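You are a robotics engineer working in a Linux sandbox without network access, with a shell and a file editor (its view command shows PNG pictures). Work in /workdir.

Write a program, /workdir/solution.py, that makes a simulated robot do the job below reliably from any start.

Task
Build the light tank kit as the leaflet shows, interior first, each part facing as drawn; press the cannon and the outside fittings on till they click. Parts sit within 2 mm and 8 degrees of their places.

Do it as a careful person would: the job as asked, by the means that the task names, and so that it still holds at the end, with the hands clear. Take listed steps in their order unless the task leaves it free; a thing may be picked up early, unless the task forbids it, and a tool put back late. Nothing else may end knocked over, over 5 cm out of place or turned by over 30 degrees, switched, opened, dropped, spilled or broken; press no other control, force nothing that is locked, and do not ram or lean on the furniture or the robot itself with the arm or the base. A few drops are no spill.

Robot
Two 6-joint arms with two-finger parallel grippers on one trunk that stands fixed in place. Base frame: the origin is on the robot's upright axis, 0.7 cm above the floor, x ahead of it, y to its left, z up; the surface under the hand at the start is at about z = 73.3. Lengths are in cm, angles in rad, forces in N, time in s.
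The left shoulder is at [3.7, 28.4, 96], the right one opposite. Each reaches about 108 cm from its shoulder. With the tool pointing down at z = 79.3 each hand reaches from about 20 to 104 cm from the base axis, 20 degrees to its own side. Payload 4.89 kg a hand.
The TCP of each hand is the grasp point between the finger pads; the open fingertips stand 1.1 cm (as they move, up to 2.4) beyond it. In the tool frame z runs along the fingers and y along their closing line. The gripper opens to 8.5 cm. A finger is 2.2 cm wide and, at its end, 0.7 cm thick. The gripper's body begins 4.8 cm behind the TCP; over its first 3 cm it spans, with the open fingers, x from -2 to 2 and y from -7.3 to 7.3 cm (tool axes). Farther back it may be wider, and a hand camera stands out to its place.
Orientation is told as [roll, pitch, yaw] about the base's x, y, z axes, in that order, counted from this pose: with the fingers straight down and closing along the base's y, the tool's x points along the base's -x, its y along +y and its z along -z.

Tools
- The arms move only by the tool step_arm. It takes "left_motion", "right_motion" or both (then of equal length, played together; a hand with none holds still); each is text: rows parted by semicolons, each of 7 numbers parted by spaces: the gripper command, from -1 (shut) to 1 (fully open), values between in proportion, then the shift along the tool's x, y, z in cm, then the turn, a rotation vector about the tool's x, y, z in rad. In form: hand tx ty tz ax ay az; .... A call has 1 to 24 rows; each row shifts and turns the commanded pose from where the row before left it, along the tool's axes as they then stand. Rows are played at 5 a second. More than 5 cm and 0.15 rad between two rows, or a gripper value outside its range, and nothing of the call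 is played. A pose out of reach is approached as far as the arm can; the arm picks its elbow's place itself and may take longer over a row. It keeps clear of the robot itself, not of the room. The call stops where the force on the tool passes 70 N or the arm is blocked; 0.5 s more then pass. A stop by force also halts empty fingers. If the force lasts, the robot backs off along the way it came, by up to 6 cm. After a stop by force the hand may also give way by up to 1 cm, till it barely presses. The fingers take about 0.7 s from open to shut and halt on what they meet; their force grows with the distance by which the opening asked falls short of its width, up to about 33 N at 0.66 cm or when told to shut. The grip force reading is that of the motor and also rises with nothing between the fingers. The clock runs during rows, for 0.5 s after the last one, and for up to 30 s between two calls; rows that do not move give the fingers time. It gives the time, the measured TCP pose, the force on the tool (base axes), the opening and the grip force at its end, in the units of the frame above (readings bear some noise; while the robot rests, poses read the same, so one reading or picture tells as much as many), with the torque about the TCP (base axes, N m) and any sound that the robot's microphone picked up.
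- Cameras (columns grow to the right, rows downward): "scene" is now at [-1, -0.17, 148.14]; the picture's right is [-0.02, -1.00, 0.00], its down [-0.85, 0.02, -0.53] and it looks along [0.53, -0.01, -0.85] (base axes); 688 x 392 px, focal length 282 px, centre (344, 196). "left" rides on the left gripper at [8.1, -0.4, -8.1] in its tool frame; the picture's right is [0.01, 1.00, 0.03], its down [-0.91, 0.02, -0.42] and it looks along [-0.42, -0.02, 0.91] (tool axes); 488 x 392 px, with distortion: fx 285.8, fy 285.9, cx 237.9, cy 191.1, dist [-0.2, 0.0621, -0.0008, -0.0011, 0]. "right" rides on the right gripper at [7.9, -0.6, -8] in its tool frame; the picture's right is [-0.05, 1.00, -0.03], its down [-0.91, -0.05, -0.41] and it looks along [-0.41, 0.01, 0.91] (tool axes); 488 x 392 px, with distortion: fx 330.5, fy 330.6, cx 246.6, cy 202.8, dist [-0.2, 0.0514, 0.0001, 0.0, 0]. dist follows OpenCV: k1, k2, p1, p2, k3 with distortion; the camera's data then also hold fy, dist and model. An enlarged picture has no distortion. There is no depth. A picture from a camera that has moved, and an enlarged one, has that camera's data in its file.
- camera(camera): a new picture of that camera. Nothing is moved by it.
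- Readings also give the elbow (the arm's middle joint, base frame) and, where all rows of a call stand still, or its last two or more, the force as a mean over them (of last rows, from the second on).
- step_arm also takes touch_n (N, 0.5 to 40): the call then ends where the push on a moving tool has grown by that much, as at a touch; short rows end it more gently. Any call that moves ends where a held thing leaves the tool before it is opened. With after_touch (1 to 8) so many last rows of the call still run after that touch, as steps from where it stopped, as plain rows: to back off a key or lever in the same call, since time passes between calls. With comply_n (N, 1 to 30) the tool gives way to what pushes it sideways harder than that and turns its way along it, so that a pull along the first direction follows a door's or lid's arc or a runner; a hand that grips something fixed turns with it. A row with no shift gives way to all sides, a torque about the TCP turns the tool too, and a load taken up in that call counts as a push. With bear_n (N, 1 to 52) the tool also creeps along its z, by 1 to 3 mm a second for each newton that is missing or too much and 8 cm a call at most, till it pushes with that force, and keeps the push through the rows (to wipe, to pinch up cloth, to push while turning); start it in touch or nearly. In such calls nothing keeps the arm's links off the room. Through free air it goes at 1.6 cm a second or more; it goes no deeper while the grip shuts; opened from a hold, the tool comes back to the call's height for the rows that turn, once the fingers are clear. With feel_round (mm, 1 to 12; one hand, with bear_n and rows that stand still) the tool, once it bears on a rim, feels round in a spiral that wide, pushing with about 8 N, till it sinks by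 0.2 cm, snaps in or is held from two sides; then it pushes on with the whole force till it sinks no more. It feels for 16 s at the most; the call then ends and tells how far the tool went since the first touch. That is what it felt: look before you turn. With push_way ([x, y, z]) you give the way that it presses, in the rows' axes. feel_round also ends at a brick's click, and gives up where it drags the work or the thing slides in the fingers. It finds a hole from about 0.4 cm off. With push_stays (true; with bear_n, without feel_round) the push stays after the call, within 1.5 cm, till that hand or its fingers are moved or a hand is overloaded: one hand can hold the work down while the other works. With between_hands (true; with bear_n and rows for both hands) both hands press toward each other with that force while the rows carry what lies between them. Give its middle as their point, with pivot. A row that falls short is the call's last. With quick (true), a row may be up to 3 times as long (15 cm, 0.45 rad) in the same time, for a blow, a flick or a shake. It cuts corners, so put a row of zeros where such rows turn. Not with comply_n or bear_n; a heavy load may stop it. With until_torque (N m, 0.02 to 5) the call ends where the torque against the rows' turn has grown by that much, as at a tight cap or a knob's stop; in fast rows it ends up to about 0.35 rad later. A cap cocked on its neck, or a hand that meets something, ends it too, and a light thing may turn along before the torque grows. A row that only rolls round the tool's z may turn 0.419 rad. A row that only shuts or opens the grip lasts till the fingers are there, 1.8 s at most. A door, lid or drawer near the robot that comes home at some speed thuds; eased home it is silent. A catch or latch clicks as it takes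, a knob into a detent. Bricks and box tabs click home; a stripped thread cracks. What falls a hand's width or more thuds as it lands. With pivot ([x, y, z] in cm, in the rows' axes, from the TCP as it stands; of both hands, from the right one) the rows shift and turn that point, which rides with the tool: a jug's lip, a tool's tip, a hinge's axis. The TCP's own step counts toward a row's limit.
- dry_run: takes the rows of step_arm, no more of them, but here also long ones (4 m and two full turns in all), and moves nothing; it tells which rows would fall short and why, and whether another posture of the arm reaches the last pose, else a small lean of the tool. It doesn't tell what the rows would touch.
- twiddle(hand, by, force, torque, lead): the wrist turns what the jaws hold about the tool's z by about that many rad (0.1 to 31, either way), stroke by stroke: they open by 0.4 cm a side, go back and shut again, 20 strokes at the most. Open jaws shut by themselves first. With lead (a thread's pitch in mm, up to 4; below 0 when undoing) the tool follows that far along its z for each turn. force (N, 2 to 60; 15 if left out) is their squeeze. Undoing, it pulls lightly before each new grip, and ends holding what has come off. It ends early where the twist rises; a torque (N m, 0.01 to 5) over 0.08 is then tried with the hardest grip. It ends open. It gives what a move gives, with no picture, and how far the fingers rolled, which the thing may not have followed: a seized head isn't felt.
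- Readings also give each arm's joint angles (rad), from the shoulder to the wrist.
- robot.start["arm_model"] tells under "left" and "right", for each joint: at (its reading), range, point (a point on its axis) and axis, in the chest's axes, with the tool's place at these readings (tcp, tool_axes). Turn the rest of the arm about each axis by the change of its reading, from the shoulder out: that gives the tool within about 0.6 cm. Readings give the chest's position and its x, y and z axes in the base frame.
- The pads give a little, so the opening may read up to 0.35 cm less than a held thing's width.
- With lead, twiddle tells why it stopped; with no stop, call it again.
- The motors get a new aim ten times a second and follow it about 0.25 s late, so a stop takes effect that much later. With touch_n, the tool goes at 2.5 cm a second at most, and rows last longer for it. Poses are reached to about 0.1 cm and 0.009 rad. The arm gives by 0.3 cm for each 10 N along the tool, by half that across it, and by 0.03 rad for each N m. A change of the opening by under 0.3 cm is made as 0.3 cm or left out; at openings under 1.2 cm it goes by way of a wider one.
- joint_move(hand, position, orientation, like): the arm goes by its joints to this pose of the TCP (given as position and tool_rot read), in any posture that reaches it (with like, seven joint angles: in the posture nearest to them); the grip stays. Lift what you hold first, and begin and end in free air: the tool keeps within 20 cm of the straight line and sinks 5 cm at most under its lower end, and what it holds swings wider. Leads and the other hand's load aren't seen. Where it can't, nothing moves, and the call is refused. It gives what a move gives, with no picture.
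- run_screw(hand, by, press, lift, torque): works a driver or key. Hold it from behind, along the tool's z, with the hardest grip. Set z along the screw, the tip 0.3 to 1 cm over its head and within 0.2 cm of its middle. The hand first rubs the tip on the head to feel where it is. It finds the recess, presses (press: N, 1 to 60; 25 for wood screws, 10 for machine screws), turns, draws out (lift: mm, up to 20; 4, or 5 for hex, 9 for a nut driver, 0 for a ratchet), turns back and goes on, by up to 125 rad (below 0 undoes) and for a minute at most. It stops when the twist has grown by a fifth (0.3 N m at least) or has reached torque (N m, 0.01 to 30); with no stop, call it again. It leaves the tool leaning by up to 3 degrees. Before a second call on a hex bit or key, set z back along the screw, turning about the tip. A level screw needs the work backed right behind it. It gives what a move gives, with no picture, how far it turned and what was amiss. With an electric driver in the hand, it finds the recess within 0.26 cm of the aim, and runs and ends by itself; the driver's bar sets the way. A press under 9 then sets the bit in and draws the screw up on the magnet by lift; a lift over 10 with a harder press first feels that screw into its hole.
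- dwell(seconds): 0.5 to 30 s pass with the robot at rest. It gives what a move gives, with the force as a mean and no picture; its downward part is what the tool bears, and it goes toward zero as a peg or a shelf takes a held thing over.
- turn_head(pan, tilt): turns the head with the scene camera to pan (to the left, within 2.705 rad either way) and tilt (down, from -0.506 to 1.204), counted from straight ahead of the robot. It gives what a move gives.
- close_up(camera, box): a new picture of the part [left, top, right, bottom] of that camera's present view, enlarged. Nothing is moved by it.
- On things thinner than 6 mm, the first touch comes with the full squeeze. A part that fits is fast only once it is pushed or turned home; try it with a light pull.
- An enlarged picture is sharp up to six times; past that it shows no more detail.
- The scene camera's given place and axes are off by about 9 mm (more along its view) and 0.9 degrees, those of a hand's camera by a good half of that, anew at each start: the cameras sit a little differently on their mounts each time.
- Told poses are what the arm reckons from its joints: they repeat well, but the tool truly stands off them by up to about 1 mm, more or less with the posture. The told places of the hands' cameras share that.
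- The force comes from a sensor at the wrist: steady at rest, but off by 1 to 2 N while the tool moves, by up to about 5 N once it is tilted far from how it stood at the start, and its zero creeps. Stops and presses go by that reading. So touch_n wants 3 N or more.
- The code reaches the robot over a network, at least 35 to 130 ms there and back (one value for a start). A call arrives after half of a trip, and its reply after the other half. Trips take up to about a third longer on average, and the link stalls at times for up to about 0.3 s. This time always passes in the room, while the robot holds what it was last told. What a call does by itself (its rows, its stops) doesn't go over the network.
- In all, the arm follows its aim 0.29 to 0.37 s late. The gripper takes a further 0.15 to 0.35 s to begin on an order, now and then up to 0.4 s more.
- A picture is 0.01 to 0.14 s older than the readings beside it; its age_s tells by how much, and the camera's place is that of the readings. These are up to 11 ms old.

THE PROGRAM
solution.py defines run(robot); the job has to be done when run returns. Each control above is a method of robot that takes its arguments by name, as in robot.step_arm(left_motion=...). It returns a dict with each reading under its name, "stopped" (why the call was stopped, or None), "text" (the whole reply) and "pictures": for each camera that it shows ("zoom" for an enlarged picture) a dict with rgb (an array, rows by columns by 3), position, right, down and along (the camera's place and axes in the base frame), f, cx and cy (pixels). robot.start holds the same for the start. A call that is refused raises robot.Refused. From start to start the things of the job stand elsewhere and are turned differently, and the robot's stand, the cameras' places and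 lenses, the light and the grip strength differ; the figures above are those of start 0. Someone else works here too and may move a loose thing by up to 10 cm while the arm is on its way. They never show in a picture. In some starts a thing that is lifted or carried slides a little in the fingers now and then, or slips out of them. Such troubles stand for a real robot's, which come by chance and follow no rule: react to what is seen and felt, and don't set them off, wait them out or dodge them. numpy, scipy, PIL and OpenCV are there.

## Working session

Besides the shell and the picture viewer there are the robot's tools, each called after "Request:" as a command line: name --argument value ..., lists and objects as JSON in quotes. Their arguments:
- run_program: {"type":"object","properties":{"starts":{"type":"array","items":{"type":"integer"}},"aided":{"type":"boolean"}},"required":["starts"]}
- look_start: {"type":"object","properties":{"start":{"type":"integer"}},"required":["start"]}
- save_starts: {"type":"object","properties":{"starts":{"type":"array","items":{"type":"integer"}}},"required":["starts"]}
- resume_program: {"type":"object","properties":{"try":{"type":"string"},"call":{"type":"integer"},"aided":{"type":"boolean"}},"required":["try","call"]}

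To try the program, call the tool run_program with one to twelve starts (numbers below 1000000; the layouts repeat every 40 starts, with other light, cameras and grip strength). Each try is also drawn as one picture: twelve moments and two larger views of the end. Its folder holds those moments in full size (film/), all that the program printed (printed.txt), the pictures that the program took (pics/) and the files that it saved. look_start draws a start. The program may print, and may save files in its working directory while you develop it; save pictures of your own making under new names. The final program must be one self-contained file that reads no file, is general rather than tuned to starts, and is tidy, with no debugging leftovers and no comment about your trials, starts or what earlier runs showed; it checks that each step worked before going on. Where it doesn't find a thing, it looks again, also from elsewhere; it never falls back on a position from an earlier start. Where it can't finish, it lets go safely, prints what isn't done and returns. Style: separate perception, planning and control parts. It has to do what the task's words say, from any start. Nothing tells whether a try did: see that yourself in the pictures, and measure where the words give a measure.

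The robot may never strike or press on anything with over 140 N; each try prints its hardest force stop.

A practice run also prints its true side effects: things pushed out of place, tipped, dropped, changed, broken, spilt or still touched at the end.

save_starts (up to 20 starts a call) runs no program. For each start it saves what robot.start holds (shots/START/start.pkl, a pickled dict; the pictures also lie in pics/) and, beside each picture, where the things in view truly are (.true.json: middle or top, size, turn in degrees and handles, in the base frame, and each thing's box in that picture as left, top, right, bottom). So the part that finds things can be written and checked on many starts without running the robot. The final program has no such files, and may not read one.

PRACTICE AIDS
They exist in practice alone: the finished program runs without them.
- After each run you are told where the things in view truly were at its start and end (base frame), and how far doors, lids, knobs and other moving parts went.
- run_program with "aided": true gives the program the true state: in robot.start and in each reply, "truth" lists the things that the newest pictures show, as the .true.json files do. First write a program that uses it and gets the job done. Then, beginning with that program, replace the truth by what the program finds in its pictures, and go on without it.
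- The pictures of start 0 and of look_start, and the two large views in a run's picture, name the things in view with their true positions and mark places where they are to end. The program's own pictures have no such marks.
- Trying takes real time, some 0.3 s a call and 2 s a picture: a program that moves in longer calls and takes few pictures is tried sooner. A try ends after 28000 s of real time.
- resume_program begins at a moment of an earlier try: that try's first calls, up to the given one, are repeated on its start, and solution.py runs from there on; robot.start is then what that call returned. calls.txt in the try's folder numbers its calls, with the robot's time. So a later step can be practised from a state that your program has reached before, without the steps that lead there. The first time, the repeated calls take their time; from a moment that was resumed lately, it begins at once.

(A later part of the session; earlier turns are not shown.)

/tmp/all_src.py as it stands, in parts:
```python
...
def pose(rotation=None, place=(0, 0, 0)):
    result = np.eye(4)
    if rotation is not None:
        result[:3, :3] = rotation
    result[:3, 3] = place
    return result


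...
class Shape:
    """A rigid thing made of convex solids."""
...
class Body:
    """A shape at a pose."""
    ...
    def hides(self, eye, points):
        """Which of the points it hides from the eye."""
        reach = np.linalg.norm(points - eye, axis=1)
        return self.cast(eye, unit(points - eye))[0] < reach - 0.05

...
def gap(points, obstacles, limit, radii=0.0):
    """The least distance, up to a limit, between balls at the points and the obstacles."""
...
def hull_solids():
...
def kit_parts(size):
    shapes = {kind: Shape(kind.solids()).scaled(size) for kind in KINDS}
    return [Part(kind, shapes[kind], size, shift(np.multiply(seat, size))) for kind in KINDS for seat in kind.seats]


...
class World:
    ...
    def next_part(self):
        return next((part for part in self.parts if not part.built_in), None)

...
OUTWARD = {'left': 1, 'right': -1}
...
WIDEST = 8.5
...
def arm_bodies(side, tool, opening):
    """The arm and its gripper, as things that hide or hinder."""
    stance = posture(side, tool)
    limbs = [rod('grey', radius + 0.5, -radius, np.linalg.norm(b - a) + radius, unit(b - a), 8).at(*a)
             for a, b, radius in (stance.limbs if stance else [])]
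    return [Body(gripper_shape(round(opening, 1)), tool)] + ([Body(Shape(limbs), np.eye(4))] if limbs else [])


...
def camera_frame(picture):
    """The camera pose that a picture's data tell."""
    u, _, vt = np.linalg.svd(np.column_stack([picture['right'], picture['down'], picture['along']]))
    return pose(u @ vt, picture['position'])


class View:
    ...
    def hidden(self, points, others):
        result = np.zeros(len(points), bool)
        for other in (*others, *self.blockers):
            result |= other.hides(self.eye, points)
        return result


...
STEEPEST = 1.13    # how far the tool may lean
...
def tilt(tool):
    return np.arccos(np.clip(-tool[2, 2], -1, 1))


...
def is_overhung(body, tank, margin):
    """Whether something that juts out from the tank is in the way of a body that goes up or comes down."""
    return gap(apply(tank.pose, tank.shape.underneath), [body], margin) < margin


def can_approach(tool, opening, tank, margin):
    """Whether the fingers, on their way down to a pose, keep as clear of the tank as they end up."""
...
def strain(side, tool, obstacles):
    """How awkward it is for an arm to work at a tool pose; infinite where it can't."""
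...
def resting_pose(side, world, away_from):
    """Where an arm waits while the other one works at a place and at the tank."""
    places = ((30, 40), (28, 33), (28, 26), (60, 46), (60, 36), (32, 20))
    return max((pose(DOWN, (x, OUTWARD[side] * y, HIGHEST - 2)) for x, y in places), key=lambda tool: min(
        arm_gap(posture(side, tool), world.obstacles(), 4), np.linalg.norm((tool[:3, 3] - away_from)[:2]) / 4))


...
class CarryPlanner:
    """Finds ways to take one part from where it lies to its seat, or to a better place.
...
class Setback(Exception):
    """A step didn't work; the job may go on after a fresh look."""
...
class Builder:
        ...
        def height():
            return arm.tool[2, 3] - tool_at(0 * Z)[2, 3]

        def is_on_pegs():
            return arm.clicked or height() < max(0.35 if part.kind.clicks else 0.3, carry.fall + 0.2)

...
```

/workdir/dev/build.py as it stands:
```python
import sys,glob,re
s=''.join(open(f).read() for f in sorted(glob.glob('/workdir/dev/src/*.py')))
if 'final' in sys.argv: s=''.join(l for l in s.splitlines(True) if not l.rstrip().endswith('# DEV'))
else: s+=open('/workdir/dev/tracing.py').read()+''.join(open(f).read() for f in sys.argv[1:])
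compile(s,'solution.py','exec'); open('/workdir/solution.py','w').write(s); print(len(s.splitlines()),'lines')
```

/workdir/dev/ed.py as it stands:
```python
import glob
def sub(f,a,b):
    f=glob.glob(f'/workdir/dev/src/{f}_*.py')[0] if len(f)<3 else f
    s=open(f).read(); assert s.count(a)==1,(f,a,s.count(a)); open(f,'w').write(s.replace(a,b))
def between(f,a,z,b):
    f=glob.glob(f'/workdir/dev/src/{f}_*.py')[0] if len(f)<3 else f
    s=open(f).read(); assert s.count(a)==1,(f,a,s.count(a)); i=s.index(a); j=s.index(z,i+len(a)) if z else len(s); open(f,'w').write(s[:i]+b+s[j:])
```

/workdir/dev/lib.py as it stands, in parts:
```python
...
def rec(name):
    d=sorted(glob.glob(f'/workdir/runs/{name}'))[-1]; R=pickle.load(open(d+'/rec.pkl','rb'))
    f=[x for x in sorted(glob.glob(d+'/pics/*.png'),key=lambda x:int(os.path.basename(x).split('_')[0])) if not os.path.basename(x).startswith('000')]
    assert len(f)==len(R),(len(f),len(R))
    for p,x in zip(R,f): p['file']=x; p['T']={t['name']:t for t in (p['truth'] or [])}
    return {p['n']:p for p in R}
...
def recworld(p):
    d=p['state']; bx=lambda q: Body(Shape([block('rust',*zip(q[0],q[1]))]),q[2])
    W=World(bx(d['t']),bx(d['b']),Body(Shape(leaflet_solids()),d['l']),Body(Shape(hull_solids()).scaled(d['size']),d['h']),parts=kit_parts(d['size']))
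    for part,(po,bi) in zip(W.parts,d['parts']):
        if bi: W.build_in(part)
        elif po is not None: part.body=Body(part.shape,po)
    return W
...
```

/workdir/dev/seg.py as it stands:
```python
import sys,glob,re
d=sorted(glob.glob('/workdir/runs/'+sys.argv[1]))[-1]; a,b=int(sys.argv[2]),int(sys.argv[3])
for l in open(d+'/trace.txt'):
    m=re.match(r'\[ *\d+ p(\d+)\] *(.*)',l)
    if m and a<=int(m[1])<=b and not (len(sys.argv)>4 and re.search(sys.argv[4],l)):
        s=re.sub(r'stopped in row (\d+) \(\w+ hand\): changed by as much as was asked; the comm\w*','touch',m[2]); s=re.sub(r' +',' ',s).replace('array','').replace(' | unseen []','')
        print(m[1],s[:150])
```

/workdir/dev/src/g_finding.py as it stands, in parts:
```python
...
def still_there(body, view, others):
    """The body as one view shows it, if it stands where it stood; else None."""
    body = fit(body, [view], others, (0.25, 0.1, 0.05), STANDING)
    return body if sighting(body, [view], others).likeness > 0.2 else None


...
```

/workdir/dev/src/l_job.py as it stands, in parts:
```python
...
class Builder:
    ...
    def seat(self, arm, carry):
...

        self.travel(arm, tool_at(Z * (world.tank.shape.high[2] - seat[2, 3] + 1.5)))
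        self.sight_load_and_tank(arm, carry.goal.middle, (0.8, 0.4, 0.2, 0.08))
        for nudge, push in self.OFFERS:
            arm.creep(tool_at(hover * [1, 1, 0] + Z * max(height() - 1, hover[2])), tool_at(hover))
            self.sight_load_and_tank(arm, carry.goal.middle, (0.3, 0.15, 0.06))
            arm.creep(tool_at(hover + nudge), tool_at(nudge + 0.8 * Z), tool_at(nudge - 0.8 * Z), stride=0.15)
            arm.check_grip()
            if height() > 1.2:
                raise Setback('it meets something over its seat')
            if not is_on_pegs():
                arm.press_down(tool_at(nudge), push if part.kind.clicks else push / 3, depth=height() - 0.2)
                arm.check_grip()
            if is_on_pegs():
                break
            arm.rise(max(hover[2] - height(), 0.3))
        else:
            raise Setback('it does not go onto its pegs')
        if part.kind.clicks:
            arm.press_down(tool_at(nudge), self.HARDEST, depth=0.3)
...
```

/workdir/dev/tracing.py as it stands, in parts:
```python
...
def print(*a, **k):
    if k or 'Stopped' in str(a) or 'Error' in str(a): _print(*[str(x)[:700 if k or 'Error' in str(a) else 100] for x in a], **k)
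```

View /workdir/dev/v/a.png

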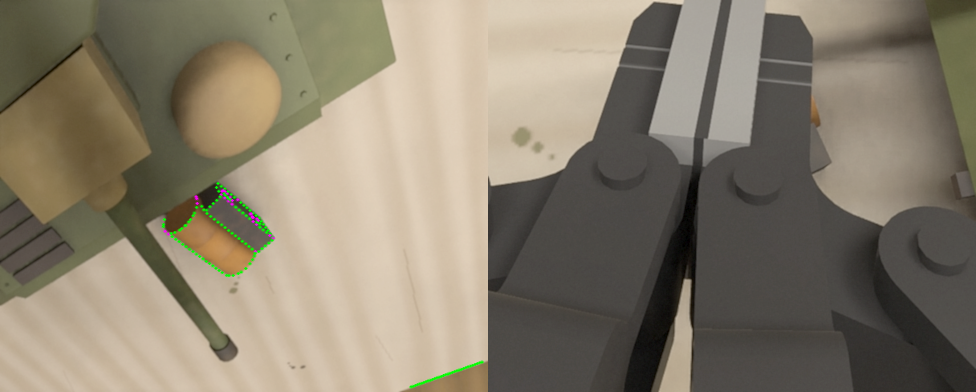

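```bash
cd /workdir/dev && python seg.py 047_start1028 100 132 'REVIEW|seen' | cut -c1-150 | head -90
```

```text
100 pre 0.73 [0.04 0.01 0. ] [ 0.1 -0.1 -0. ]deg
100 held 5.19 [ 0.03 -0. -0.01] [0. 0. 0.]deg
101 load 0.44 [ 0.08 -0.08 0. ] [-0.3 0. 1.4]deg*
101 tank 0.62 [ 0. 0.03 -0.01] [ 0.1 0. -0. ]deg
102 load 0.48 [ 0.02 -0.03 0. ] [-0.2 -0.1 -0. ]deg*
102 tank 0.61 [-0.01 0.03 0.03] [ 0.1 -0. -0.1]deg
102 left touch [59.65 13.19 82.68] [-0.7, -0.6, 0.5] 4.99
102 left push [59.62 13.16 82.68] [-0.6, 1.1, 6.3] 4.99
102 left push [59.64 13.16 82.66] [-1.2, 0.9, 8.9] 4.99
102 left push [59.57 13.13 82.42] [0.6, 0.1, 4.4] 4.99
102 left push [59.58 13.12 82.41] [-1.5, 0.7, 11.4] 4.99
102 left push [59.59 13.1 82.41] [-1.8, 2.6, 6.2] 4.99
102 left bear3 [59.57 13.09 82.43] [-0.3, 0.0, 4.3] 4.99
103 load 0.46 [-0.01 0.01 0. ] [-0.2 -0. 0.2]deg*
103 tank 0.58 [0.13 0.01 0.01] [ 0.1 -0. 1.1]deg
103 left touch [59.5 12.98 82.85] [-0.3, -0.1, 0.7] 4.99
103 left push [59.51 12.98 82.86] [-1.0, 0.4, 7.3] 4.99
103 left push [59.53 12.98 82.83] [-1.2, 0.9, 14.0] 4.99
103 left push [59.55 12.97 82.82] [-1.6, 1.1, 16.5] 4.99
103 left push [59.55 13. 82.81] [0.1, -0.8, 18.6] 4.99
103 left push [59.54 12.98 82.83] [-1.3, 0.2, 10.3] 4.99
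103 left bear3 [59.53 12.99 82.86] [-0.3, -0.2, 2.9] 4.99
104 load 0.47 [0.01 0. 0. ] [-0.2 -0. 0.1]deg*
104 tank 0.63 [0.01 0.03 0.01] [ 0.2 -0. 0.1]deg
104 left touch [59.55 12.77 82.9 ] [-0.7, -0.1, 1.2] 4.99
104 left push [59.57 12.81 82.89] [-2.3, 0.2, 8.1] 4.99
104 left push [59.54 12.81 82.89] [0.7, -0.1, 7.4] 4.99
104 left push [59.6 12.8 82.89] [-1.4, 0.0, 9.7] 4.99
104 left push [59.6 12.8 82.89] [-0.2, 0.5, 12.0] 4.99
104 left push [59.63 12.86 82.86] [-1.3, 0.2, 6.9] 4.99
104 left bear3 [59.63 12.86 82.87] [-0.8, -0.7, 2.9] 4.99
105 load 0.49 [ 0.02 -0.03 0. ] [-0.2 -0. -0.1]deg*
105 tank 0.61 [-0. 0.04 -0.01] [ 0.1 -0. -0. ]deg
105 left touch [59.49 13.19 82.83] [-0.6, -0.6, 1.1] 4.99
105 left push [59.47 13.18 82.79] [0.3, 0.4, 5.8] 4.99
105 left push [59.5 13.17 82.78] [-0.3, 1.1, 8.5] 4.99
105 left push [59.49 13.15 82.77] [-0.7, 1.2, 10.5] 4.99
105 left push [59.5 13.15 82.79] [0.2, 1.0, 6.9] 4.99
105 left bear3 [59.48 13.1 82.66] [-0.4, -0.1, 4.5] 4.96
106 load 0.50 [-0. 0.02 0. ] [-0.3 0.1 -0.2]deg*
106 tank 0.61 [ 0.02 -0.02 0.01] [ 0.1 -0. 0.2]deg
106 left touch [59.59 13.07 82.74] [-0.6, -0.6, 0.3] 4.96
106 left push [59.6 13.05 82.74] [-1.4, 3.3, 7.5] 4.96
106 left push [59.59 13.05 82.73] [-1.7, 1.1, 9.5] 4.96
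106 left push [59.59 13.05 82.73] [-2.1, 1.2, 12.0] 4.96
106 left push [59.59 13.02 82.73] [-1.2, 2.6, 5.4] 4.96
106 left bear3 [59.57 13. 82.73] [-0.7, 2.8, 2.9] 4.96
107 load 0.46 [ 0.05 -0.03 0. ] [-0.3 0.2 0.3]deg*
107 tank 0.58 [ 0.06 0.05 -0.02] [ 0.1 -0. 0.4]deg
107 left touch [59.22 12.78 82.89] [0.2, 0.0, 0.2] 4.96
107 left push [59.25 12.77 82.88] [-1.2, 0.7, 7.9] 4.96
107 left push [59.27 12.8 82.88] [-0.3, -1.5, 7.5] 4.96
107 left push [59.27 12.8 82.88] [-1.4, 1.1, 13.5] 4.96
107 left push [59.28 12.8 82.89] [-0.3, 0.4, 4.8] 4.96
107 left bear3 [59.28 12.8 82.89] [-0.3, 0.2, 2.7] 4.96
107 SETBACK it does not go onto its pegs
107 left touch [79.56 40.59 77.32] [-0.4, -0.6, 1.5] 4.96
107 let go at [-24.74 23.13 -4.9 ] [ 0.2 0.8 173.1]deg 4.96 []
119 CARRY exhaust deck left c2.3 t0/0 X z0.86 w5.21 f0.00 o1.1 SEAT
120 pre 0.76 [0.04 0. 0. ] [-0.1 0. 0. ]deg
120 held 5.19 [-0.07 -0. 0.04] [0. 0. 0.]deg
121 load 0.74 [-0.03 0.03 -0. ] [-0.1 -0. -0.2]deg*
121 tank 0.64 [-0. 0.05 0.07] [ 0.1 -0. 0. ]deg
122 load 0.76 [0.03 0.01 0. ] [-0.1 0. -0.1]deg*
122 tank 0.64 [ 0.02 0.02 -0.01] [ 0.1 -0. 0.1]deg
122 left touch [59.43 13.01 82.06] [-0.5, 0.1, 0.9] 5.19
122 let go at [ 0.03 -0. 0.06] [-0.1 0.1 -0.3]deg 5.19 [6.79]
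123 seated 0.70 [ 0.02 -0.01 0. ] [-0.2 -0. -0.2]deg* | 0.54 [ 0.03 -0.21 0.07] [-5.9 -0.1 0. ]deg
123 BUILT exhaust deck rss309/309
127 CARRY grille deck left c4.1 t0/0 X z1.37 w5.11 f0.45 o1.1 SEAT
128 pre 0.71 [0.01 0.02 0. ] [-0. -0. 0.1]deg
128 held 5.13 [ 0.01 -0. 0.01] [0. 0. 0.]deg
129 load 0.87 [-0.03 0.01 0. ] [-0.1 -0.2 -0.2]deg*
129 tank 0.74 [0.02 0.05 0. ] [0.2 0. 0. ]deg
130 load 0.90 [-0.01 -0. 0. ] [-0. -0.1 -0. ]deg*
130 tank 0.72 [0. 0.01 0.01] [ 0.1 0. -0. ]deg
130 left touch [60.19 7.75 84.29] [0.0, -0.8, 0.2] 5.13
130 SETBACK it meets something over its seat
130 left touch [54.06 33.95 78.29] [-0.2, -0.6, 1.3] 5.13
130 let go at [-26.74 -2.76 -4.23] [ 0.5 0.4 172.9]deg 5.13 []
```

```bash
cd /workdir/dev && cat > e25.py <<'EOF'
from ed import *
sub('g', '''    """The body as one view shows it, if it stands where it stood; else None."""
''', '''    """The body as one view shows it, or None if the view shows that it has left its place."""
    if view.hidden(body.skeleton, others).mean() > 0.75:
        return body
''')
sub('l', '''            if height() > 1.2:
                raise Setback('it meets something over its seat')
            if not is_on_pegs():
''', '''            if height() < 1.2 and not is_on_pegs():
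''')
EOF
python e25.py && python lint.py && cat mkresume.py | cut -c1-200 && cat > t75.py <<'EOF'
from lib import *
# share hidden in all last looks of recent traced runs
out=[]
for d in sorted(glob.glob('/workdir/runs/04[07]_*')+glob.glob('/workdir/runs/038_*')):
    R=rec(os.path.basename(d))
    for n,p in R.items():
        if 'last_look' in p['where'] or 'calibrate_fingers' in p['where']:
            s=p['state']; c=p['cam']; A=s['arms']; eye=(camera_frame(p['pic'])@s['errors'][c])[:3,3]; g=arm_bodies(c,*A[c][:2])[0]
            if 'calibrate_fingers' in p['where']: b=Body(Shape(hull_solids()),s['h']); nm='hull'
            else:
                tcp=A[c][0][:3,3]+6*A[c][0][:3,2]
                i=min((i for i,(po,bi) in enumerate(s['parts']) if po is not None),key=lambda i:np.linalg.norm(s['parts'][i][0][:3,3]-tcp))
                if 'PP' not in globals(): PP=kit_parts(1.0)
                b=Body(PP[i].shape,s['parts'][i][0]); nm=PP[i].kind.name
            out.append((round(float(g.hides(eye,b.skeleton).mean()),2),os.path.basename(d),n,nm,'drag' in p['where']))
print(len(out),*sorted(out,reverse=True)[:12],sep='\n')
EOF
python t75.py
```

```text
undefined set() blank3 0 2675
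# python mkresume.py RUN n [parts to build]: builds solution.py that goes on from picture n of RUN; prints the call number
import sys,glob,subprocess,re
d=sorted(glob.glob('/workdir/runs/'+sys.argv[1]))[-1]; n=int(sys.argv[2]); count=int(sys.argv[3]) if len(sys.argv)>3 else 99
calls=[l.split() for l in open(d+'/calls.txt')]
print('call',[c[0] for c in calls if c[3] in('camera','close_up')][n-1])
tips=re.findall(r'-?\d+\.\d+',[l for l in open(d+'/trace.txt') if 'TIPS' in l][-1].split('TIPS')[1].replace('float64',''))
import pickle,base64
st=base64.b64encode(pickle.dumps(pickle.load(open(d+'/rec.pkl','rb'))[n-1]['state']))
open('/tmp/x_resume.py','w').write(f'''
def _bearings(self):
    d=_pickle.loads(__import__('base64').b64decode({st})); bx=lambda q: Body(Shape([block('rust',*zip(q[0],q[1]))]),q[2])
    W=World(bx(d['t']),bx(d['b']),Body(Shape(leaflet_solids()),d['l']),Body(Shape(hull_solids()).scaled(d['size']),d['h']),parts=kit_parts(d['size']))
    self.world=W
    for part,(po,bi) in zip(W.parts,d['parts']):
        if bi: W.build_in(part)
        elif po is not None: part.body=Body(part.shape,po)
    self.eyes.errors,self.eyes.greens=d['errors'],d['greens']
    for a,t in zip(self.arms.values(),{[float(t) for t in tips]}): a.tip_error=shift(Z*t); a.asked_opening=a.opening
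    self.choose_rests(W.tank.middle)
    goal=sum(p.built_in for p in W.parts)+{count}; old=World.next_part
    World.next_part=lambda w: old(w) if sum(p.built_in for p in w.parts)<goal else None
Builder.get_bearings=_bearings
_init=_Robot.__init__
def _i(s,r):
    _init(s,r); s.start=dict(r.dwell(seconds=0.5),pictures={{c:r.camera(camera=c)['pictures'][c] for c in ('scene','left','right')}})
    _REC.extend([dict(n=-k,cam='scene',pic=None,state=None,truth=None,where=[]) for k in (1,2,3)])
_Robot.__init__=_i
''')
subprocess.run(['python','build.py','/tmp/x_resume.py'])
604
(1.0, '047_start186', 391, 'drum', True)
(1.0, '047_start186', 371, 'drum', True)
(1.0, '047_start186', 351, 'drum', True)
(1.0, '047_start186', 331, 'drum', True)
(1.0, '047_start186', 311, 'drum', True)
(0.35, '047_start186', 20, 'hull', False)
(0.34, '040_start85', 19, 'hull', False)
(0.34, '040_start106', 19, 'hull', False)
(0.34, '040_start104', 19, 'hull', False)
(0.34, '038_start101', 20, 'hull', False)
(0.33, '047_start186', 19, 'hull', False)
(0.33, '047_start151', 20, 'hull', False)
```

```bash
cd /workdir/dev && python mkresume.py 047_start186 310 1
```

```text
2776 lines
call 786
```

Request:
resume_program --try "047_start186" --call 786 --aided true

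```text
start 186: the program ran to its end; ended at 2537 s after 302 calls; force stops 0; side effects: none; picture: runs/048_start186/film.png
truly, at the start (base frame, cm): tank lower hull middle [41.2, -4.5, 77.9], turned -88.0 degrees; model gearbox middle [50.0, 25.0, 77.0], turned 114.0 degrees; model seat middle [51.1, 10.7, 77.2], turned 100.0 degrees; shell bin middle [48.6, -48.6, 76.3], turned -5.0 degrees; model engine middle [36.5, -32.9, 77.1], turned -7.0 degrees; model radiator middle [47.8, 29.5, 77.1], turned -68.0 degrees; model fuel cell middle [40.4, -22.1, 77.0], turned -149.0 degrees; tank nose deck middle [33.7, -50.5, 75.6], turned -50.0 degrees; tank turret deck middle [53.2, -37.4, 76.1], turned -96.0 degrees; tank grille deck middle [40.3, 18.9, 76.2], turned -89.0 degrees; tank exhaust deck middle [38.4, 27.7, 76.6], turned 85.0 degrees; tank turret middle [29.1, -27.2, 77.0], turned 90.0 degrees; model cannon middle [29.8, 14.4, 76.2], turned 99.0 degrees; tank cupola middle [24.3, 12.8, 76.1], turned -179.0 degrees; model searchlight middle [44.3, -44.0, 75.1], turned -118.0 degrees; round tank hatch middle [42.6, 13.4, 75.9], turned -137.0 degrees
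truly, at the end (base frame, cm): tank lower hull middle [41.1, -4.6, 77.9], turned -89.0 degrees; tank nose deck middle [41.3, -13.2, 81.3], turned -88.0 degrees; tank turret deck middle [41.2, -6.9, 81.3], turned -89.0 degrees; tank grille deck middle [41.0, -0.8, 80.9], turned -88.0 degrees; tank exhaust deck middle [40.9, 5.0, 81.3], turned -89.0 degrees; tank turret middle [41.2, -8.0, 83.7], turned -89.0 degrees; model cannon middle [41.4, -15.3, 83.5], turned -89.0 degrees; tank cupola middle [42.1, -5.7, 85.7], turned -178.0 degrees; model searchlight middle [39.4, -8.3, 86.0], turned -89.0 degrees; round tank hatch middle [44.5, -13.7, 82.6], turned -151.0 degrees; model locker middle [34.9, -7.0, 80.8], turned 92.0 degrees; model fuel drum middle [47.1, 4.6, 81.3], turned -88.0 degrees; model locker middle [47.4, -6.7, 80.8], turned -89.0 degrees; model fuel drum middle [34.6, 4.2, 81.3], turned -88.0 degrees
```

```bash
cd /workdir/dev && python seg.py 048_start186 0 400 'push|load|tank 0|let go|REVIEW|seen1|seen2' | cut -c1-135 | awk 'length>0' | head -90
```

```text
0 BUILT gearbox rss102/107
0 BUILT seat rss103/107
0 BUILT shell bin rss104/107
0 BUILT engine rss104/107
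0 BUILT radiator rss104/107
0 BUILT fuel cell rss104/107
0 BUILT nose deck rss104/107
0 BUILT turret deck rss105/107
0 BUILT exhaust deck rss105/107
0 BUILT grille deck rss105/107
0 BUILT turret rss105/107
0 BUILT cannon rss105/107
0 BUILT searchlight rss105/107
0 BUILT cupola rss108/107
0 BUILT hatch rss104/108
0 BUILT crate rss104/108
0 BUILT crate rss104/108
0 BUILT drum rss104/108
17 seen4 drum 0.71 [ 42.5 -22. 76.1] t86
17 TOUCH drum ('right', ([ 43.72, -22.26, 79.41]), np.float64(0.9))
17 DRAG drum right t51 [-0.76 0.19 -0.62] [2. 0. 0.]
18 right touch [ 43.74 -22.29 79.35] [-2.0, -0.1, 1.7] 0.0
18 right bear4 [ 45.73 -22.24 79.17] [-2.7, 0.1, 1.2] 0.0
22 seen4 drum 0.70 [ 42.6 -22. 76.1] t86
22 TOUCH drum ('right', ([ 43.79, -22.25, 79.41]), np.float64(0.9))
22 DRAG drum right t51 [-0.76 0.18 -0.62] [2. 0. 0.]
23 right touch [ 43.71 -22.26 79.39] [-2.7, 0.1, 2.1] 0.0
23 right bear4 [ 45.62 -22.31 79.2 ] [-2.9, 0.4, 1.1] 0.0
27 seen4 drum 0.71 [ 42.7 -21.9 76.1] t86
27 TOUCH drum ('right', ([ 43.88, -22.18, 79.41]), np.float64(0.9))
27 DRAG drum right t51 [-0.76 0.18 -0.62] [2. 0. 0.]
28 right touch [ 43.82 -22.14 79.35] [-2.4, 0.1, 1.9] 0.0
28 right bear4 [ 45.81 -22.15 79.24] [-2.7, 0.2, 1.2] 0.0
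32 seen4 drum 0.61 [ 42.8 -21.9 76.1] t86
32 TOUCH drum ('right', ([ 44.04, -22.15, 79.43]), np.float64(0.9))
32 DRAG drum right t51 [-0.76 0.19 -0.62] [2. 0. 0.]
33 right touch [ 43.97 -22.19 79.39] [-2.0, 0.3, 2.6] 0.0
33 right bear4 [ 45.99 -22.13 79.23] [-2.8, 0.2, 1.2] 0.0
37 seen4 drum 0.62 [ 42.9 -21.9 76.1] t85
37 TOUCH drum ('right', ([ 44.07, -22.15, 79.42]), np.float64(0.9))
37 DRAG drum right t51 [-0.76 0.19 -0.62] [2. 0. 0.]
38 right touch [ 44.11 -22.15 79.35] [-2.4, 0.5, 1.7] 0.0
38 right bear4 [ 46.12 -22.19 79.26] [-2.9, 1.0, 1.4] 0.0
42 seen4 drum 0.67 [ 42.9 -21.9 76.1] t86
42 TOUCH drum ('right', ([ 44.13, -22.13, 79.42]), np.float64(0.9))
42 DRAG drum right t51 [-0.76 0.17 -0.62] [2. 0. 0.]
43 right touch [ 44.06 -22.16 79.4 ] [-2.3, 0.5, 1.9] 0.0
43 right bear4 [ 46.01 -22.18 79.19] [-2.6, 0.6, 1.1] 0.0
47 seen4 drum 0.69 [ 43. -21.9 76.1] t86
47 TOUCH drum ('right', ([ 43.34, -22.2 , 79.48]), np.float64(0.0))
47 DRAG drum right t0 [ 0. 0. -1.] [2. 0. 0.]
48 pre 0.69 [-0.01 0. 0.06] [-0. -0.1 0.1]deg
48 right touch [ 43.36 -22.09 79.48] [-0.9, -0.5, -0.5] 0.0
48 right bear4 [ 45.26 -22.1 79.29] [-1.4, -0.6, 0.0] 0.0
52 seen4 drum 0.74 [ 43. -21.9 76.1] t86
52 TOUCH drum ('right', ([ 43.39, -22.19, 79.47]), np.float64(0.0))
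52 DRAG drum right t0 [ 0. 0. -1.] [2. 0. 0.]
53 pre 0.69 [-0.02 -0. 0. ] [ 0. -0. 0.1]deg
53 right touch [ 43.45 -22.19 79.47] [-1.0, -0.9, -0.1] 0.0
53 right bear4 [ 45.37 -22.19 79.26] [-1.3, -0.3, -0.7] 0.0
57 seen4 drum 0.62 [ 43.1 -21.8 76.1] t86
57 TOUCH drum ('right', ([ 43.47, -22.08, 79.47]), np.float64(0.0))
57 DRAG drum right t0 [ 0. 0. -1.] [2. 0. 0.]
58 pre 0.64 [-0.08 0. 0.04] [ 0. -0.2 0.1]deg
58 right touch [ 43.44 -22.04 79.48] [-1.7, -0.5, 0.7] 0.0
58 right bear4 [ 45.32 -22.09 79.26] [-1.6, -0.2, 0.0] 0.0
62 seen4 drum 0.71 [ 43.2 -21.9 76.1] t86
62 TOUCH drum ('right', ([ 43.53, -22.15, 79.46]), np.float64(0.0))
62 DRAG drum right t0 [ 0. 0. -1.] [2. 0. 0.]
63 pre 0.66 [-0. 0. 0.01] [0. 0.1 0. ]deg
63 right touch [ 43.59 -22.09 79.46] [-1.2, -0.2, 0.6] 0.0
63 right bear4 [ 45.49 -22.11 79.25] [-2.4, 1.4, 4.9] 0.0
67 seen4 drum 0.64 [ 43.3 -21.8 76.1] t85
67 TOUCH drum ('right', ([ 43.61, -22.11, 79.47]), np.float64(0.0))
67 DRAG drum right t0 [ 0. 0. -1.] [2. 0. 0.]
68 pre 0.68 [-0.02 -0. -0.01] [-0. 0. 0.]deg
68 right touch [ 43.59 -22.16 79.48] [-1.3, -0.2, 0.8] 0.0
68 right bear4 [ 45.58 -22.14 79.28] [-2.2, 0.1, 3.5] 0.0
72 seen4 drum 0.68 [ 43.4 -21.8 76.1] t86
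72 TOUCH drum ('right', ([ 43.75, -22.09, 79.49]), np.float64(0.0))
72 DRAG drum right t0 [ 0. 0. -1.] [2. 0. 0.]
73 pre 0.63 [0.01 0. 0.04] [0. 0.1 0.1]deg
73 right touch [ 43.82 -22.12 79.47] [-1.9, 0.5, 1.0] 0.0
73 right bear4 [ 45.77 -22.06 79.34] [-2.7, 2.7, 6.3] 0.0
77 seen4 drum 0.63 [ 43.6 -21.7 76.1] t85
77 TOUCH drum ('right', ([ 44.04, -21.78, 79.52]), np.float64(0.0))
77 DRAG drum right t0 [ 0. 0. -1.] [2. 0. 0.]
78 pre 0.75 [-0.06 -0. 0.02] [-0. 0.1 0.1]deg
78 right touch [ 44.03 -21.79 79.5 ] [-1.9, 0.2, 0.9] 0.0
78 right bear4 [ 46.09 -21.72 79.28] [-2.4, 1.2, 2.5] 0.0
```

```bash
cd /workdir/dev; python seg.py 048_start186 79 400 'push|load|tank 0|let go|REVIEW|seen1|seen2|TOUCH|pre 0|touch' | cut -c1-135 | head -30; cat src/i_motion.py
```

```text
82 seen4 drum 0.65 [ 43.7 -21.7 76.1] t85
82 CARRY drum right c1.7 t16/15 Z z1.32 w2.65 f0.00 o1.1 MOVE [ 48.64 -27.17 76.04]
83 held 2.68 [ 0.04 0. -0.05] [0. 0. 0.]deg
83 right touch [ 48.78 -27.85 78.37] [-2.2, 1.1, 1.3] 2.68
87 seen4 drum 0.74 [ 48.7 -27.3 76.1] t85
87 CARRY drum right c3.8 t25/59 X z1.66 w3.89 f0.00 o1.1 MOVE [ 48.64 -27.17 76.47]
88 held 3.89 [-0.02 -0. -0.08] [0. 0. 0.]deg
88 right touch [ 50.02 -28.48 77.98] [-3.1, 2.6, 3.0] 3.89
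90 CARRY drum right c0.8 t0/0 X z0.64 w3.89 f0.00 o1.1 SEAT
91 held 3.89 [ 0.01 -0. -0.01] [0. 0. 0.]deg
93 right touch [34.4 4.23 82.95] [-1.7, 0.7, 1.0] 3.89
93 right bear3 [34.4 4.19 82.83] [-2.2, 0.2, 3.2] 3.89
94 seated 0.75 [-0. -0.01 -0. ] [0. 0. 0.2]deg* | 0.76 [-0.01 -0.02 0.06] [0.8 0.1 0.3]deg
94 BUILT drum rss185/266
96 END
# ======================================================================================
# Planning: clearances, routes and viewpoints
# ======================================================================================

STEEPEST = 1.13    # how far the tool may lean
APPROACH = 4.5     # from how far the fingers come straight at a part
LIFTED = 92.0      # a height of the TCP at which a load passes over the kit
HIGHEST = 110.0    # a height of the TCP at which the wrist stays under the lamp
# How the tool leans and stands aside so as to touch with the flat of its fingertips or with their edge.
TOUCHES = ((0, 0), (0, 0.45), (0, -0.45), (0.3, 1.1), (-0.3, -1.1), (0.6, 1.1), (-0.6, -1.1), (0.9, 1.1), (-0.9, -1.1))


def tilt(tool):
    return np.arccos(np.clip(-tool[2, 2], -1, 1))


def finger_gap(tool, width, opening, obstacles, limit=0.35, lifts=(0,)):
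    """How clear of the obstacles the fingers keep between two openings, at some heights over a pose."""
    fingers = Body(gripper_shape(round(opening, 2)), tool)
    near = [body for body in obstacles if body.is_near(fingers.middle, fingers.shape.radius)]
    corners = np.vstack([body.points for body in near] + [np.zeros((0, 3))])
    points = apply(tool, gripper_points(round(width, 2), round(opening, 2)))
    ways = np.array([(approach(tool, lift) - tool)[:3, 3] for lift in lifts])[:, None]
    return min(gap(np.vstack(points + ways), near, limit), gap(np.vstack(corners - ways), [fingers], limit))


def is_overhung(body, tank, margin):
    """Whether something that juts out from the tank is in the way of a body that goes up or comes down."""
    return gap(apply(tank.pose, tank.shape.underneath), [body], margin) < margin


def can_approach(tool, opening, tank, margin):
    """Whether the fingers, on their way down to a pose, keep as clear of the tank as they end up."""
    if not tank.is_near(tool[:3, 3], np.array([20, 20, np.inf])):
        return True
    fingers = [Body(gripper_shape(round(opening, 2)), approach(tool, lift)) for lift in beads(0, APPROACH, 1.6)]
    return (not any(is_overhung(each, tank, margin) for each in fingers)
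            and finger_gap(tool, opening, opening, [tank], lifts=beads(0.4, APPROACH, 0.5))
            > 0.8 * finger_gap(tool, opening, opening, [tank]) - 0.02)


def limb_balls(stance):
    chains = [(beads(a, b, 2.0), radius) for a, b, radius in stance.limbs]
    return np.vstack([chain for chain, _ in chains]), np.concatenate([[r] * len(chain) for chain, r in chains])


def arm_gap(stance, obstacles, limit):
    centres, radii = limb_balls(stance)
    return gap(centres, obstacles, limit, radii)


def strain(side, tool, obstacles):
    """How awkward it is for an arm to work at a tool pose; infinite where it can't."""
    if tilt(tool) > STEEPEST:
        return np.inf
    stance, lifted = posture(side, tool), posture(side, shift(Z * np.clip(LIFTED - tool[2, 3], 0, 8)) @ tool)
    if not stance or not lifted or abs(stance.roll) > 2.85:
        return np.inf
    room = min(arm_gap(stance, obstacles, 3.0), arm_gap(lifted, obstacles, 3.0))
    if room < 1.0:
        return np.inf
    return (2 * tilt(tool) ** 2 + 0.05 * abs(stance.roll) + 0.2 * (1 + stance.stretch)
            + 5 * max(stance.stretch - 0.85, -0.8 - stance.stretch, 0) + 0.3 * (3.0 - room))


def glide(side, start, goal, stride, swing=0.13):
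    """Poses on the straight way to a goal, the hand rolling round the way that the wrist can."""
    def split(tool):
        lean = turn_between(-Z, tool[:3, 2])
        yaw, stance = heading((turn(-lean) @ tool[:3, :3] @ DOWN)[:, 0]), posture(side, tool, strict=False)
        wound = stance.azimuth + stance.roll
        return np.r_[tool[:3, 3], lean, wound + wrap(yaw - wound)]

    first, last = split(start), split(goal)
    way = last - first
    count = max(np.linalg.norm(way[:3]) / stride, (np.linalg.norm(way[3:6]) + abs(way[6])) / swing)
    return [pose(turn(step[3:6]) @ turn(Z * step[6]) @ DOWN, step[:3])
            for step in np.linspace(first, last, int(count) + 2)[1:]]


def glide_through(side, poses, stride):
    return [tool for start, goal in zip(poses, poses[1:]) for tool in glide(side, start, goal, stride)]


def approach(tool, height):
    """The pose some way above a grasp, from which the fingers come down beside the part."""
    return shift(height * unit(Z - tool[2, 1] * tool[:3, 1])) @ tool


def hover_offset(shape, seat, tank_shape):
    """Where a part waits over its seat, clear of its neighbours, as a shift in the hull's frame."""
    offsets = [X * ahead + Z * height for height in (1.1, 2.2) for ahead in (0, 0.3, -0.3)]
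    return max(offsets, key=lambda offset: tank_shape.distance(apply(seat, shape.skeleton) + offset, 0.25).min())


def headroom(side, tool, outline, world):
    """How far a hand stands over the height at which it safely passes the loose parts and, near it, the tank."""
    centres, radii = limb_balls(posture(side, tool, strict=False))
    centres, radii = np.vstack([centres, apply(tool, outline)]), np.r_[radii, np.zeros(len(outline))]
    loose_top = max([world.level + 2.5] + [body.top for body in world.loose()])
    near_tank = world.tank.is_near(centres, radii[:, None] + [3.5, 3.5, np.inf])
    return (centres[:, 2] - radii - np.maximum(loose_top, near_tank * world.tank.top)).min() - 1.5


def route(side, start, goal, outline, world, other_arm, loaded=False):
    """Tool poses up over the kit, across and down to a goal, or None. A load is carried low and slowly.

    The outline holds points of the fingers and their load, in the tool's frame.
    """
    obstacles = [world.leaflet, *world.fixtures(), *other_arm]
    stride = 2.0 if loaded else 3.5

    def room(tool):
        stance = posture(side, tool)
        return min(arm_gap(stance, obstacles, 2.5), gap(apply(tool, outline), obstacles, 2.5)) if stance else -np.inf

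    first, last = (shift(-Z * min(headroom(side, tool, outline, world), 0)) @ tool for tool in (start, goal))
    hubs = [last[:3, 3], first[:3, 3]] + [(x, OUTWARD[side] * y, z) for z in (95, 106)
                                          for y in (15, 0, 30) for x in (38, 50, 30, 62)]
    detours = [[]] + [[pose(first[:3, :3], hub), pose(last[:3, :3], hub)] for hub in hubs] \
        + [[pose(DOWN, hub)] for hub in hubs]
    ample = max(min(room(first), room(last)) - 0.3, 0.5)
    ceilings = [min(start[2, 3], goal[2, 3])] * loaded + [np.inf]
    for wanted, ceiling, detour in itertools.product((ample, 0.5), ceilings, detours):
        across = np.array([first, *glide_through(side, [first, *detour, last], stride)])
        heights = [max(tool[2, 3] - headroom(side, tool, outline, world), min(tool[2, 3], ceiling)) for tool in across]
        across[:, 2, 3] = maximum_filter1d(heights, 3)
        if all(room(tool) >= wanted for tool in across[1:-1]):
            return glide_through(side, [start, first, *across[1:-1], last, goal], 1.05 * stride)
    return None


def tool_turns(leans):
    """Tool rotations all round the compass, with the fingers leaning toward the camera's side."""
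    return [turn(Z * yaw) @ DOWN @ turn(Y * lean) for lean in leans for yaw in np.arange(12) * np.pi / 6]


def aimed(rotation, target, aside, distance):
    """The tool pose from which its camera sees the target clear of the fingers."""
    return pose(rotation, target - rotation @ (CAMERA_PLACE + distance * unit([-0.3, aside, 1])))


def viewing_strain(side, tool, target, world, hindrances):
    """The strain of a pose for a look at a body, raised by what it can't see of it."""
    things = [thing for thing in world.things() if thing is not target]
    cost = strain(side, tool, [*world.obstacles(), *hindrances[side]])
    if cost == np.inf or tool[2, 3] > HIGHEST or finger_gap(tool, WIDEST, WIDEST, world.obstacles(), 1.5) < 1.5:
        return np.inf
    points = target.skeleton[::max(len(target.skeleton) // 30, 1)]
    return cost + 6 * np.any([thing.hides(apply(tool, CAMERA_PLACE), points) for thing in things], axis=0).mean()


def stereo_viewpoints(target, world, hindrances, tools, looks):
    """An arm and two poses for looks at a body from two sides, unlike some earlier looks; or None."""
    def cost(side, pair):
        eye = np.mean([apply(tool, CAMERA_PLACE) for tool in pair], axis=0)
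        return (max(viewing_strain(side, tool, target, world, hindrances) for tool in pair)
                + sum(3 * np.exp(-np.square((eye - look) / 12).sum()) for look in looks))

    for distance, asides in itertools.product((24, 33), ((-0.33, 0.33), (-0.5, 0), (0, 0.5))):
        options = [(side, [aimed(rotation, target.middle, aside, distance) for aside in asides])
                   for side in OUTWARD for rotation in tool_turns((0, -0.35, 0.4, -0.65, 0.8))]
        costs = np.array([cost(*option) for option in options])
        for index in np.argsort(costs)[:np.isfinite(costs).sum()]:
            side, pair = options[index]
            pair.sort(key=lambda tool: np.linalg.norm((tool - tools[side])[:3, 3]))
            if all(route(side, start, goal, gripper_points(WIDEST), world, hindrances[side])
                   for start, goal in zip([tools[side], *pair], pair)):
                return side, pair
    return None


def calibration_viewpoints(side, world, hindrances):
    """Poses for looks at the hull from near and far, which differ in their turn as much as they can."""
    chosen = []
    for aside, distance in ((-0.25, 24), (0.3, 37), (0.25, 24), (-0.3, 37), (0, 22), (0.3, 29), (-0.3, 29)):
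        tools = [aimed(rotation, world.tank.middle, aside, distance) for rotation in tool_turns((0, -0.35, 0.5))]
        tools.sort(key=lambda tool: -min((np.linalg.norm((tool - other)[:3, :3] * [1, 1, 3]) for other in chosen),
                                         default=0))
        chosen += itertools.islice((tool for tool in tools
                                    if viewing_strain(side, tool, world.tank, world, hindrances) < 2.2
                                    and gap(apply(tool, gripper_points(WIDEST)), [world.leaflet], 4) >= 4), 1)
    return sorted(chosen, key=lambda tool: posture(side, tool).roll)


def feeling_pose(side, world, hindrances, opening):
    """A pose in which the fingertips touch a bare stretch of a fender, or None."""
    size = world.parts[0].size
    tools = [world.tank.pose @ pose(turn(Z * way * np.pi / 2) @ DOWN, np.multiply((-3.0, fender * 5.8, RIM), size))
             @ shift(-Z * fingertip(opening)) for fender in SIDES for way in SIDES]
    strains = [strain(side, tool, [*world.obstacles(), *hindrances[side]]) for tool in tools]
    return tools[np.argmin(strains)] if min(strains) < np.inf else None


def touching_poses(part, point, world, hindrances):
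    """Arms and poses with which the shut fingers rest on a part's top, over a point; the best first."""
    body, things, options = part.body, [world.table, world.board, *world.things(without=part)], []
    for yaw, (lean, aside) in itertools.product(np.arange(12) * np.pi / 6, TOUCHES):
        rotation = turn(Z * (heading(body.pose[:3, 0]) + yaw)) @ DOWN @ turn(Y * lean)
        tool = pose(rotation, np.r_[point[:2], body.top]) @ shift((aside, 0, -fingertip(0)))
        for _ in range(3):
            tool = shift(-Z * max(finger_gap(tool, 0, 0, [body], 2.0) - 0.15, 0)) @ tool
        if finger_gap(tool, 0, 0, things) > 0.3 and can_approach(tool, 0, world.tank, 0.4):
            options += [(strain(side, tool, [*world.obstacles(), *hindrances[side]]) + abs(aside) + np.cos(yaw) ** 2,
                         side, tool) for side in OUTWARD]
    return [(side, tool) for cost, side, tool in sorted(options, key=lambda option: option[0]) if cost < np.inf]


def work_area(world, spacing):
    """Points all over that part of the table on which the kit is laid out."""
    low, high = world.table.shape.low[:2], np.minimum(world.table.shape.high, world.board.shape.high + 18)[:2]
    spots = grid(*(np.arange(a + spacing / 2, b, spacing) for a, b in zip(low, high)))
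    return apply(world.board.pose, spots.reshape(-1, 2) @ [X, Y])


def search_spots(world):
    """Where the hands look for a part that the head doesn't see, from the tank outward."""
    spots = [spot for spot in work_area(world, 15.0) if not world.leaflet.is_near(spot + 5 * Z, -3)]
    return sorted(spots, key=lambda spot: np.linalg.norm(spot - world.tank.middle))


def resting_pose(side, world, away_from):
    """Where an arm waits while the other one works at a place and at the tank."""
    places = ((30, 40), (28, 33), (28, 26), (60, 46), (60, 36), (32, 20))
    return max((pose(DOWN, (x, OUTWARD[side] * y, HIGHEST - 2)) for x, y in places), key=lambda tool: min(
        arm_gap(posture(side, tool), world.obstacles(), 4), np.linalg.norm((tool[:3, 3] - away_from)[:2]) / 4))


def unhiding_pose(side, world, eye):
    """Where an arm hides the least of the work place from the head."""
    points = work_area(world, 5.0)

    def cost(tool):
        hidden = np.any([body.hides(eye, points) for body in arm_bodies(side, tool, WIDEST)], axis=0)
        return hidden.sum() + strain(side, tool, world.obstacles())

    return min((pose(DOWN, (x, OUTWARD[side] * y, HIGHEST)) for x in range(35, 75, 5) for y in (18, 26, 34)), key=cost)
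```

```bash
cd /workdir/dev && cat > t76.py <<'EOF'
from lib import *
R=rec('047_start186'); W=recworld(R[310]); part=W.next_part(); body=part.body
rests={s:resting_pose(s,W,W.tank.middle) for s in OUTWARD}; H={'left':arm_bodies('right',rests['right'],WIDEST),'right':arm_bodies('left',rests['left'],WIDEST)}
if __name__=='__main__':
  print(body.pose, 'overhung',is_overhung(body,W.tank,.1),'gap',gap(body.skeleton,[W.tank],9))
  P=CarryPlanner(part,W,H)
  for fam in P.families:
    t=body.pose@fam[0].hold
    if tilt(t)<STEEPEST:
        g=fam[0]; print('XYZ'[np.abs(g.hold[:3,1]).argmax()],int(np.degrees(tilt(t))),t[:3,2].round(1),len(fam),'w%.2f c%.1f'%(g.width,g.cost),[round(P.strain(s,body,g),1) for s in OUTWARD],min(P.taking(body,x)[0] for x in fam),can_approach(t,g.width+.6,W.tank,.58))
EOF
python t76.py | cut -c1-130
```

```text
[[ -0.282  -0.068  -0.957  43.774]
 [  0.959  -0.017  -0.282 -21.601]
 [  0.003  -0.998   0.07   76.006]
 [  0.      0.      0.      1.   ]] overhung True gap 2.942472327083445
X 64 [-0.9 -0.3 -0.4] 63 w3.89 c0.4 [inf, inf] inf False
X 49 [-0.7 -0.2 -0.7] 63 w3.89 c0.4 [inf, inf] inf False
X 34 [-0.5 -0.2 -0.8] 63 w3.89 c0.4 [np.float64(1.6), inf] inf False
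X 19 [-0.3 -0.1 -0.9] 63 w3.89 c0.4 [np.float64(0.8), inf] inf False
X 4 [-0.1 -0.  -1. ] 63 w3.89 c0.4 [np.float64(0.8), inf] inf False
X 10 [ 0.2  0.1 -1. ] 72 w3.89 c0.3 [np.float64(0.9), inf] inf False
X 25 [ 0.4  0.1 -0.9] 72 w3.89 c0.3 [inf, inf] inf False
X 40 [ 0.6  0.2 -0.8] 72 w3.89 c0.3 [inf, inf] inf False
X 55 [ 0.8  0.2 -0.6] 72 w3.89 c0.3 [inf, inf] inf False
X 55 [ 0.8  0.2 -0.6] 72 w3.89 c0.3 [inf, inf] inf False
X 40 [ 0.6  0.2 -0.8] 72 w3.89 c0.3 [inf, inf] inf False
X 25 [ 0.4  0.1 -0.9] 72 w3.89 c0.3 [inf, inf] inf False
X 10 [ 0.2  0.1 -1. ] 72 w3.89 c0.3 [np.float64(0.9), np.float64(0.8)] inf False
X 4 [-0.1 -0.  -1. ] 63 w3.89 c0.4 [np.float64(0.8), np.float64(0.6)] inf False
X 19 [-0.3 -0.1 -0.9] 63 w3.89 c0.4 [np.float64(0.8), np.float64(0.6)] inf False
X 34 [-0.5 -0.2 -0.8] 63 w3.89 c0.4 [np.float64(1.1), np.float64(0.9)] inf False
X 49 [-0.7 -0.2 -0.7] 63 w3.89 c0.4 [inf, inf] inf False
X 64 [-0.9 -0.3 -0.4] 63 w3.89 c0.4 [inf, inf] inf False
Z 59 [ 0.2 -0.8 -0.5] 72 w2.65 c0.9 [inf, inf] inf False
Z 44 [ 0.2 -0.7 -0.7] 84 w2.65 c0.6 [inf, inf] inf False
Z 30 [ 0.1 -0.5 -0.9] 79 w2.65 c0.5 [inf, inf] inf False
Z 15 [ 0.  -0.3 -1. ] 79 w2.65 c0.5 [inf, inf] inf False
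Z 4 [-0.1 -0.  -1. ] 55 w2.65 c0.6 [inf, inf] 0.0 False
Z 15 [-0.1  0.2 -1. ] 79 w2.65 c0.5 [np.float64(0.7), np.float64(0.5)] 0.0 True
Z 30 [-0.2  0.5 -0.9] 79 w2.65 c0.5 [np.float64(0.9), np.float64(0.7)] 0.0 True
Z 45 [-0.2  0.7 -0.7] 84 w2.65 c0.6 [inf, np.float64(1.4)] 0.0 True
Z 60 [-0.3  0.8 -0.5] 72 w2.65 c0.9 [inf, np.float64(2.3)] 0.0 True
Z 4 [-0.1 -0.  -1. ] 55 w2.65 c0.6 [np.float64(0.9), np.float64(0.6)] 0.0 False
Z 15 [ 0.  -0.3 -1. ] 79 w2.65 c0.5 [inf, inf] inf False
Z 30 [ 0.1 -0.5 -0.9] 79 w2.65 c0.5 [inf, inf] inf False
Z 44 [ 0.2 -0.7 -0.7] 84 w2.65 c0.6 [inf, inf] inf False
Z 59 [ 0.2 -0.8 -0.5] 72 w2.65 c0.9 [inf, inf] inf False
Z 60 [-0.3  0.8 -0.5] 72 w2.65 c0.9 [inf, inf] 0.0 True
Z 45 [-0.2  0.7 -0.7] 84 w2.65 c0.6 [inf, inf] 0.0 True
Z 30 [-0.2  0.5 -0.9] 79 w2.65 c0.5 [np.float64(1.1), np.float64(0.7)] 0.0 True
Z 15 [-0.1  0.2 -1. ] 79 w2.65 c0.5 [np.float64(0.7), np.float64(0.4)] 0.0 True
```

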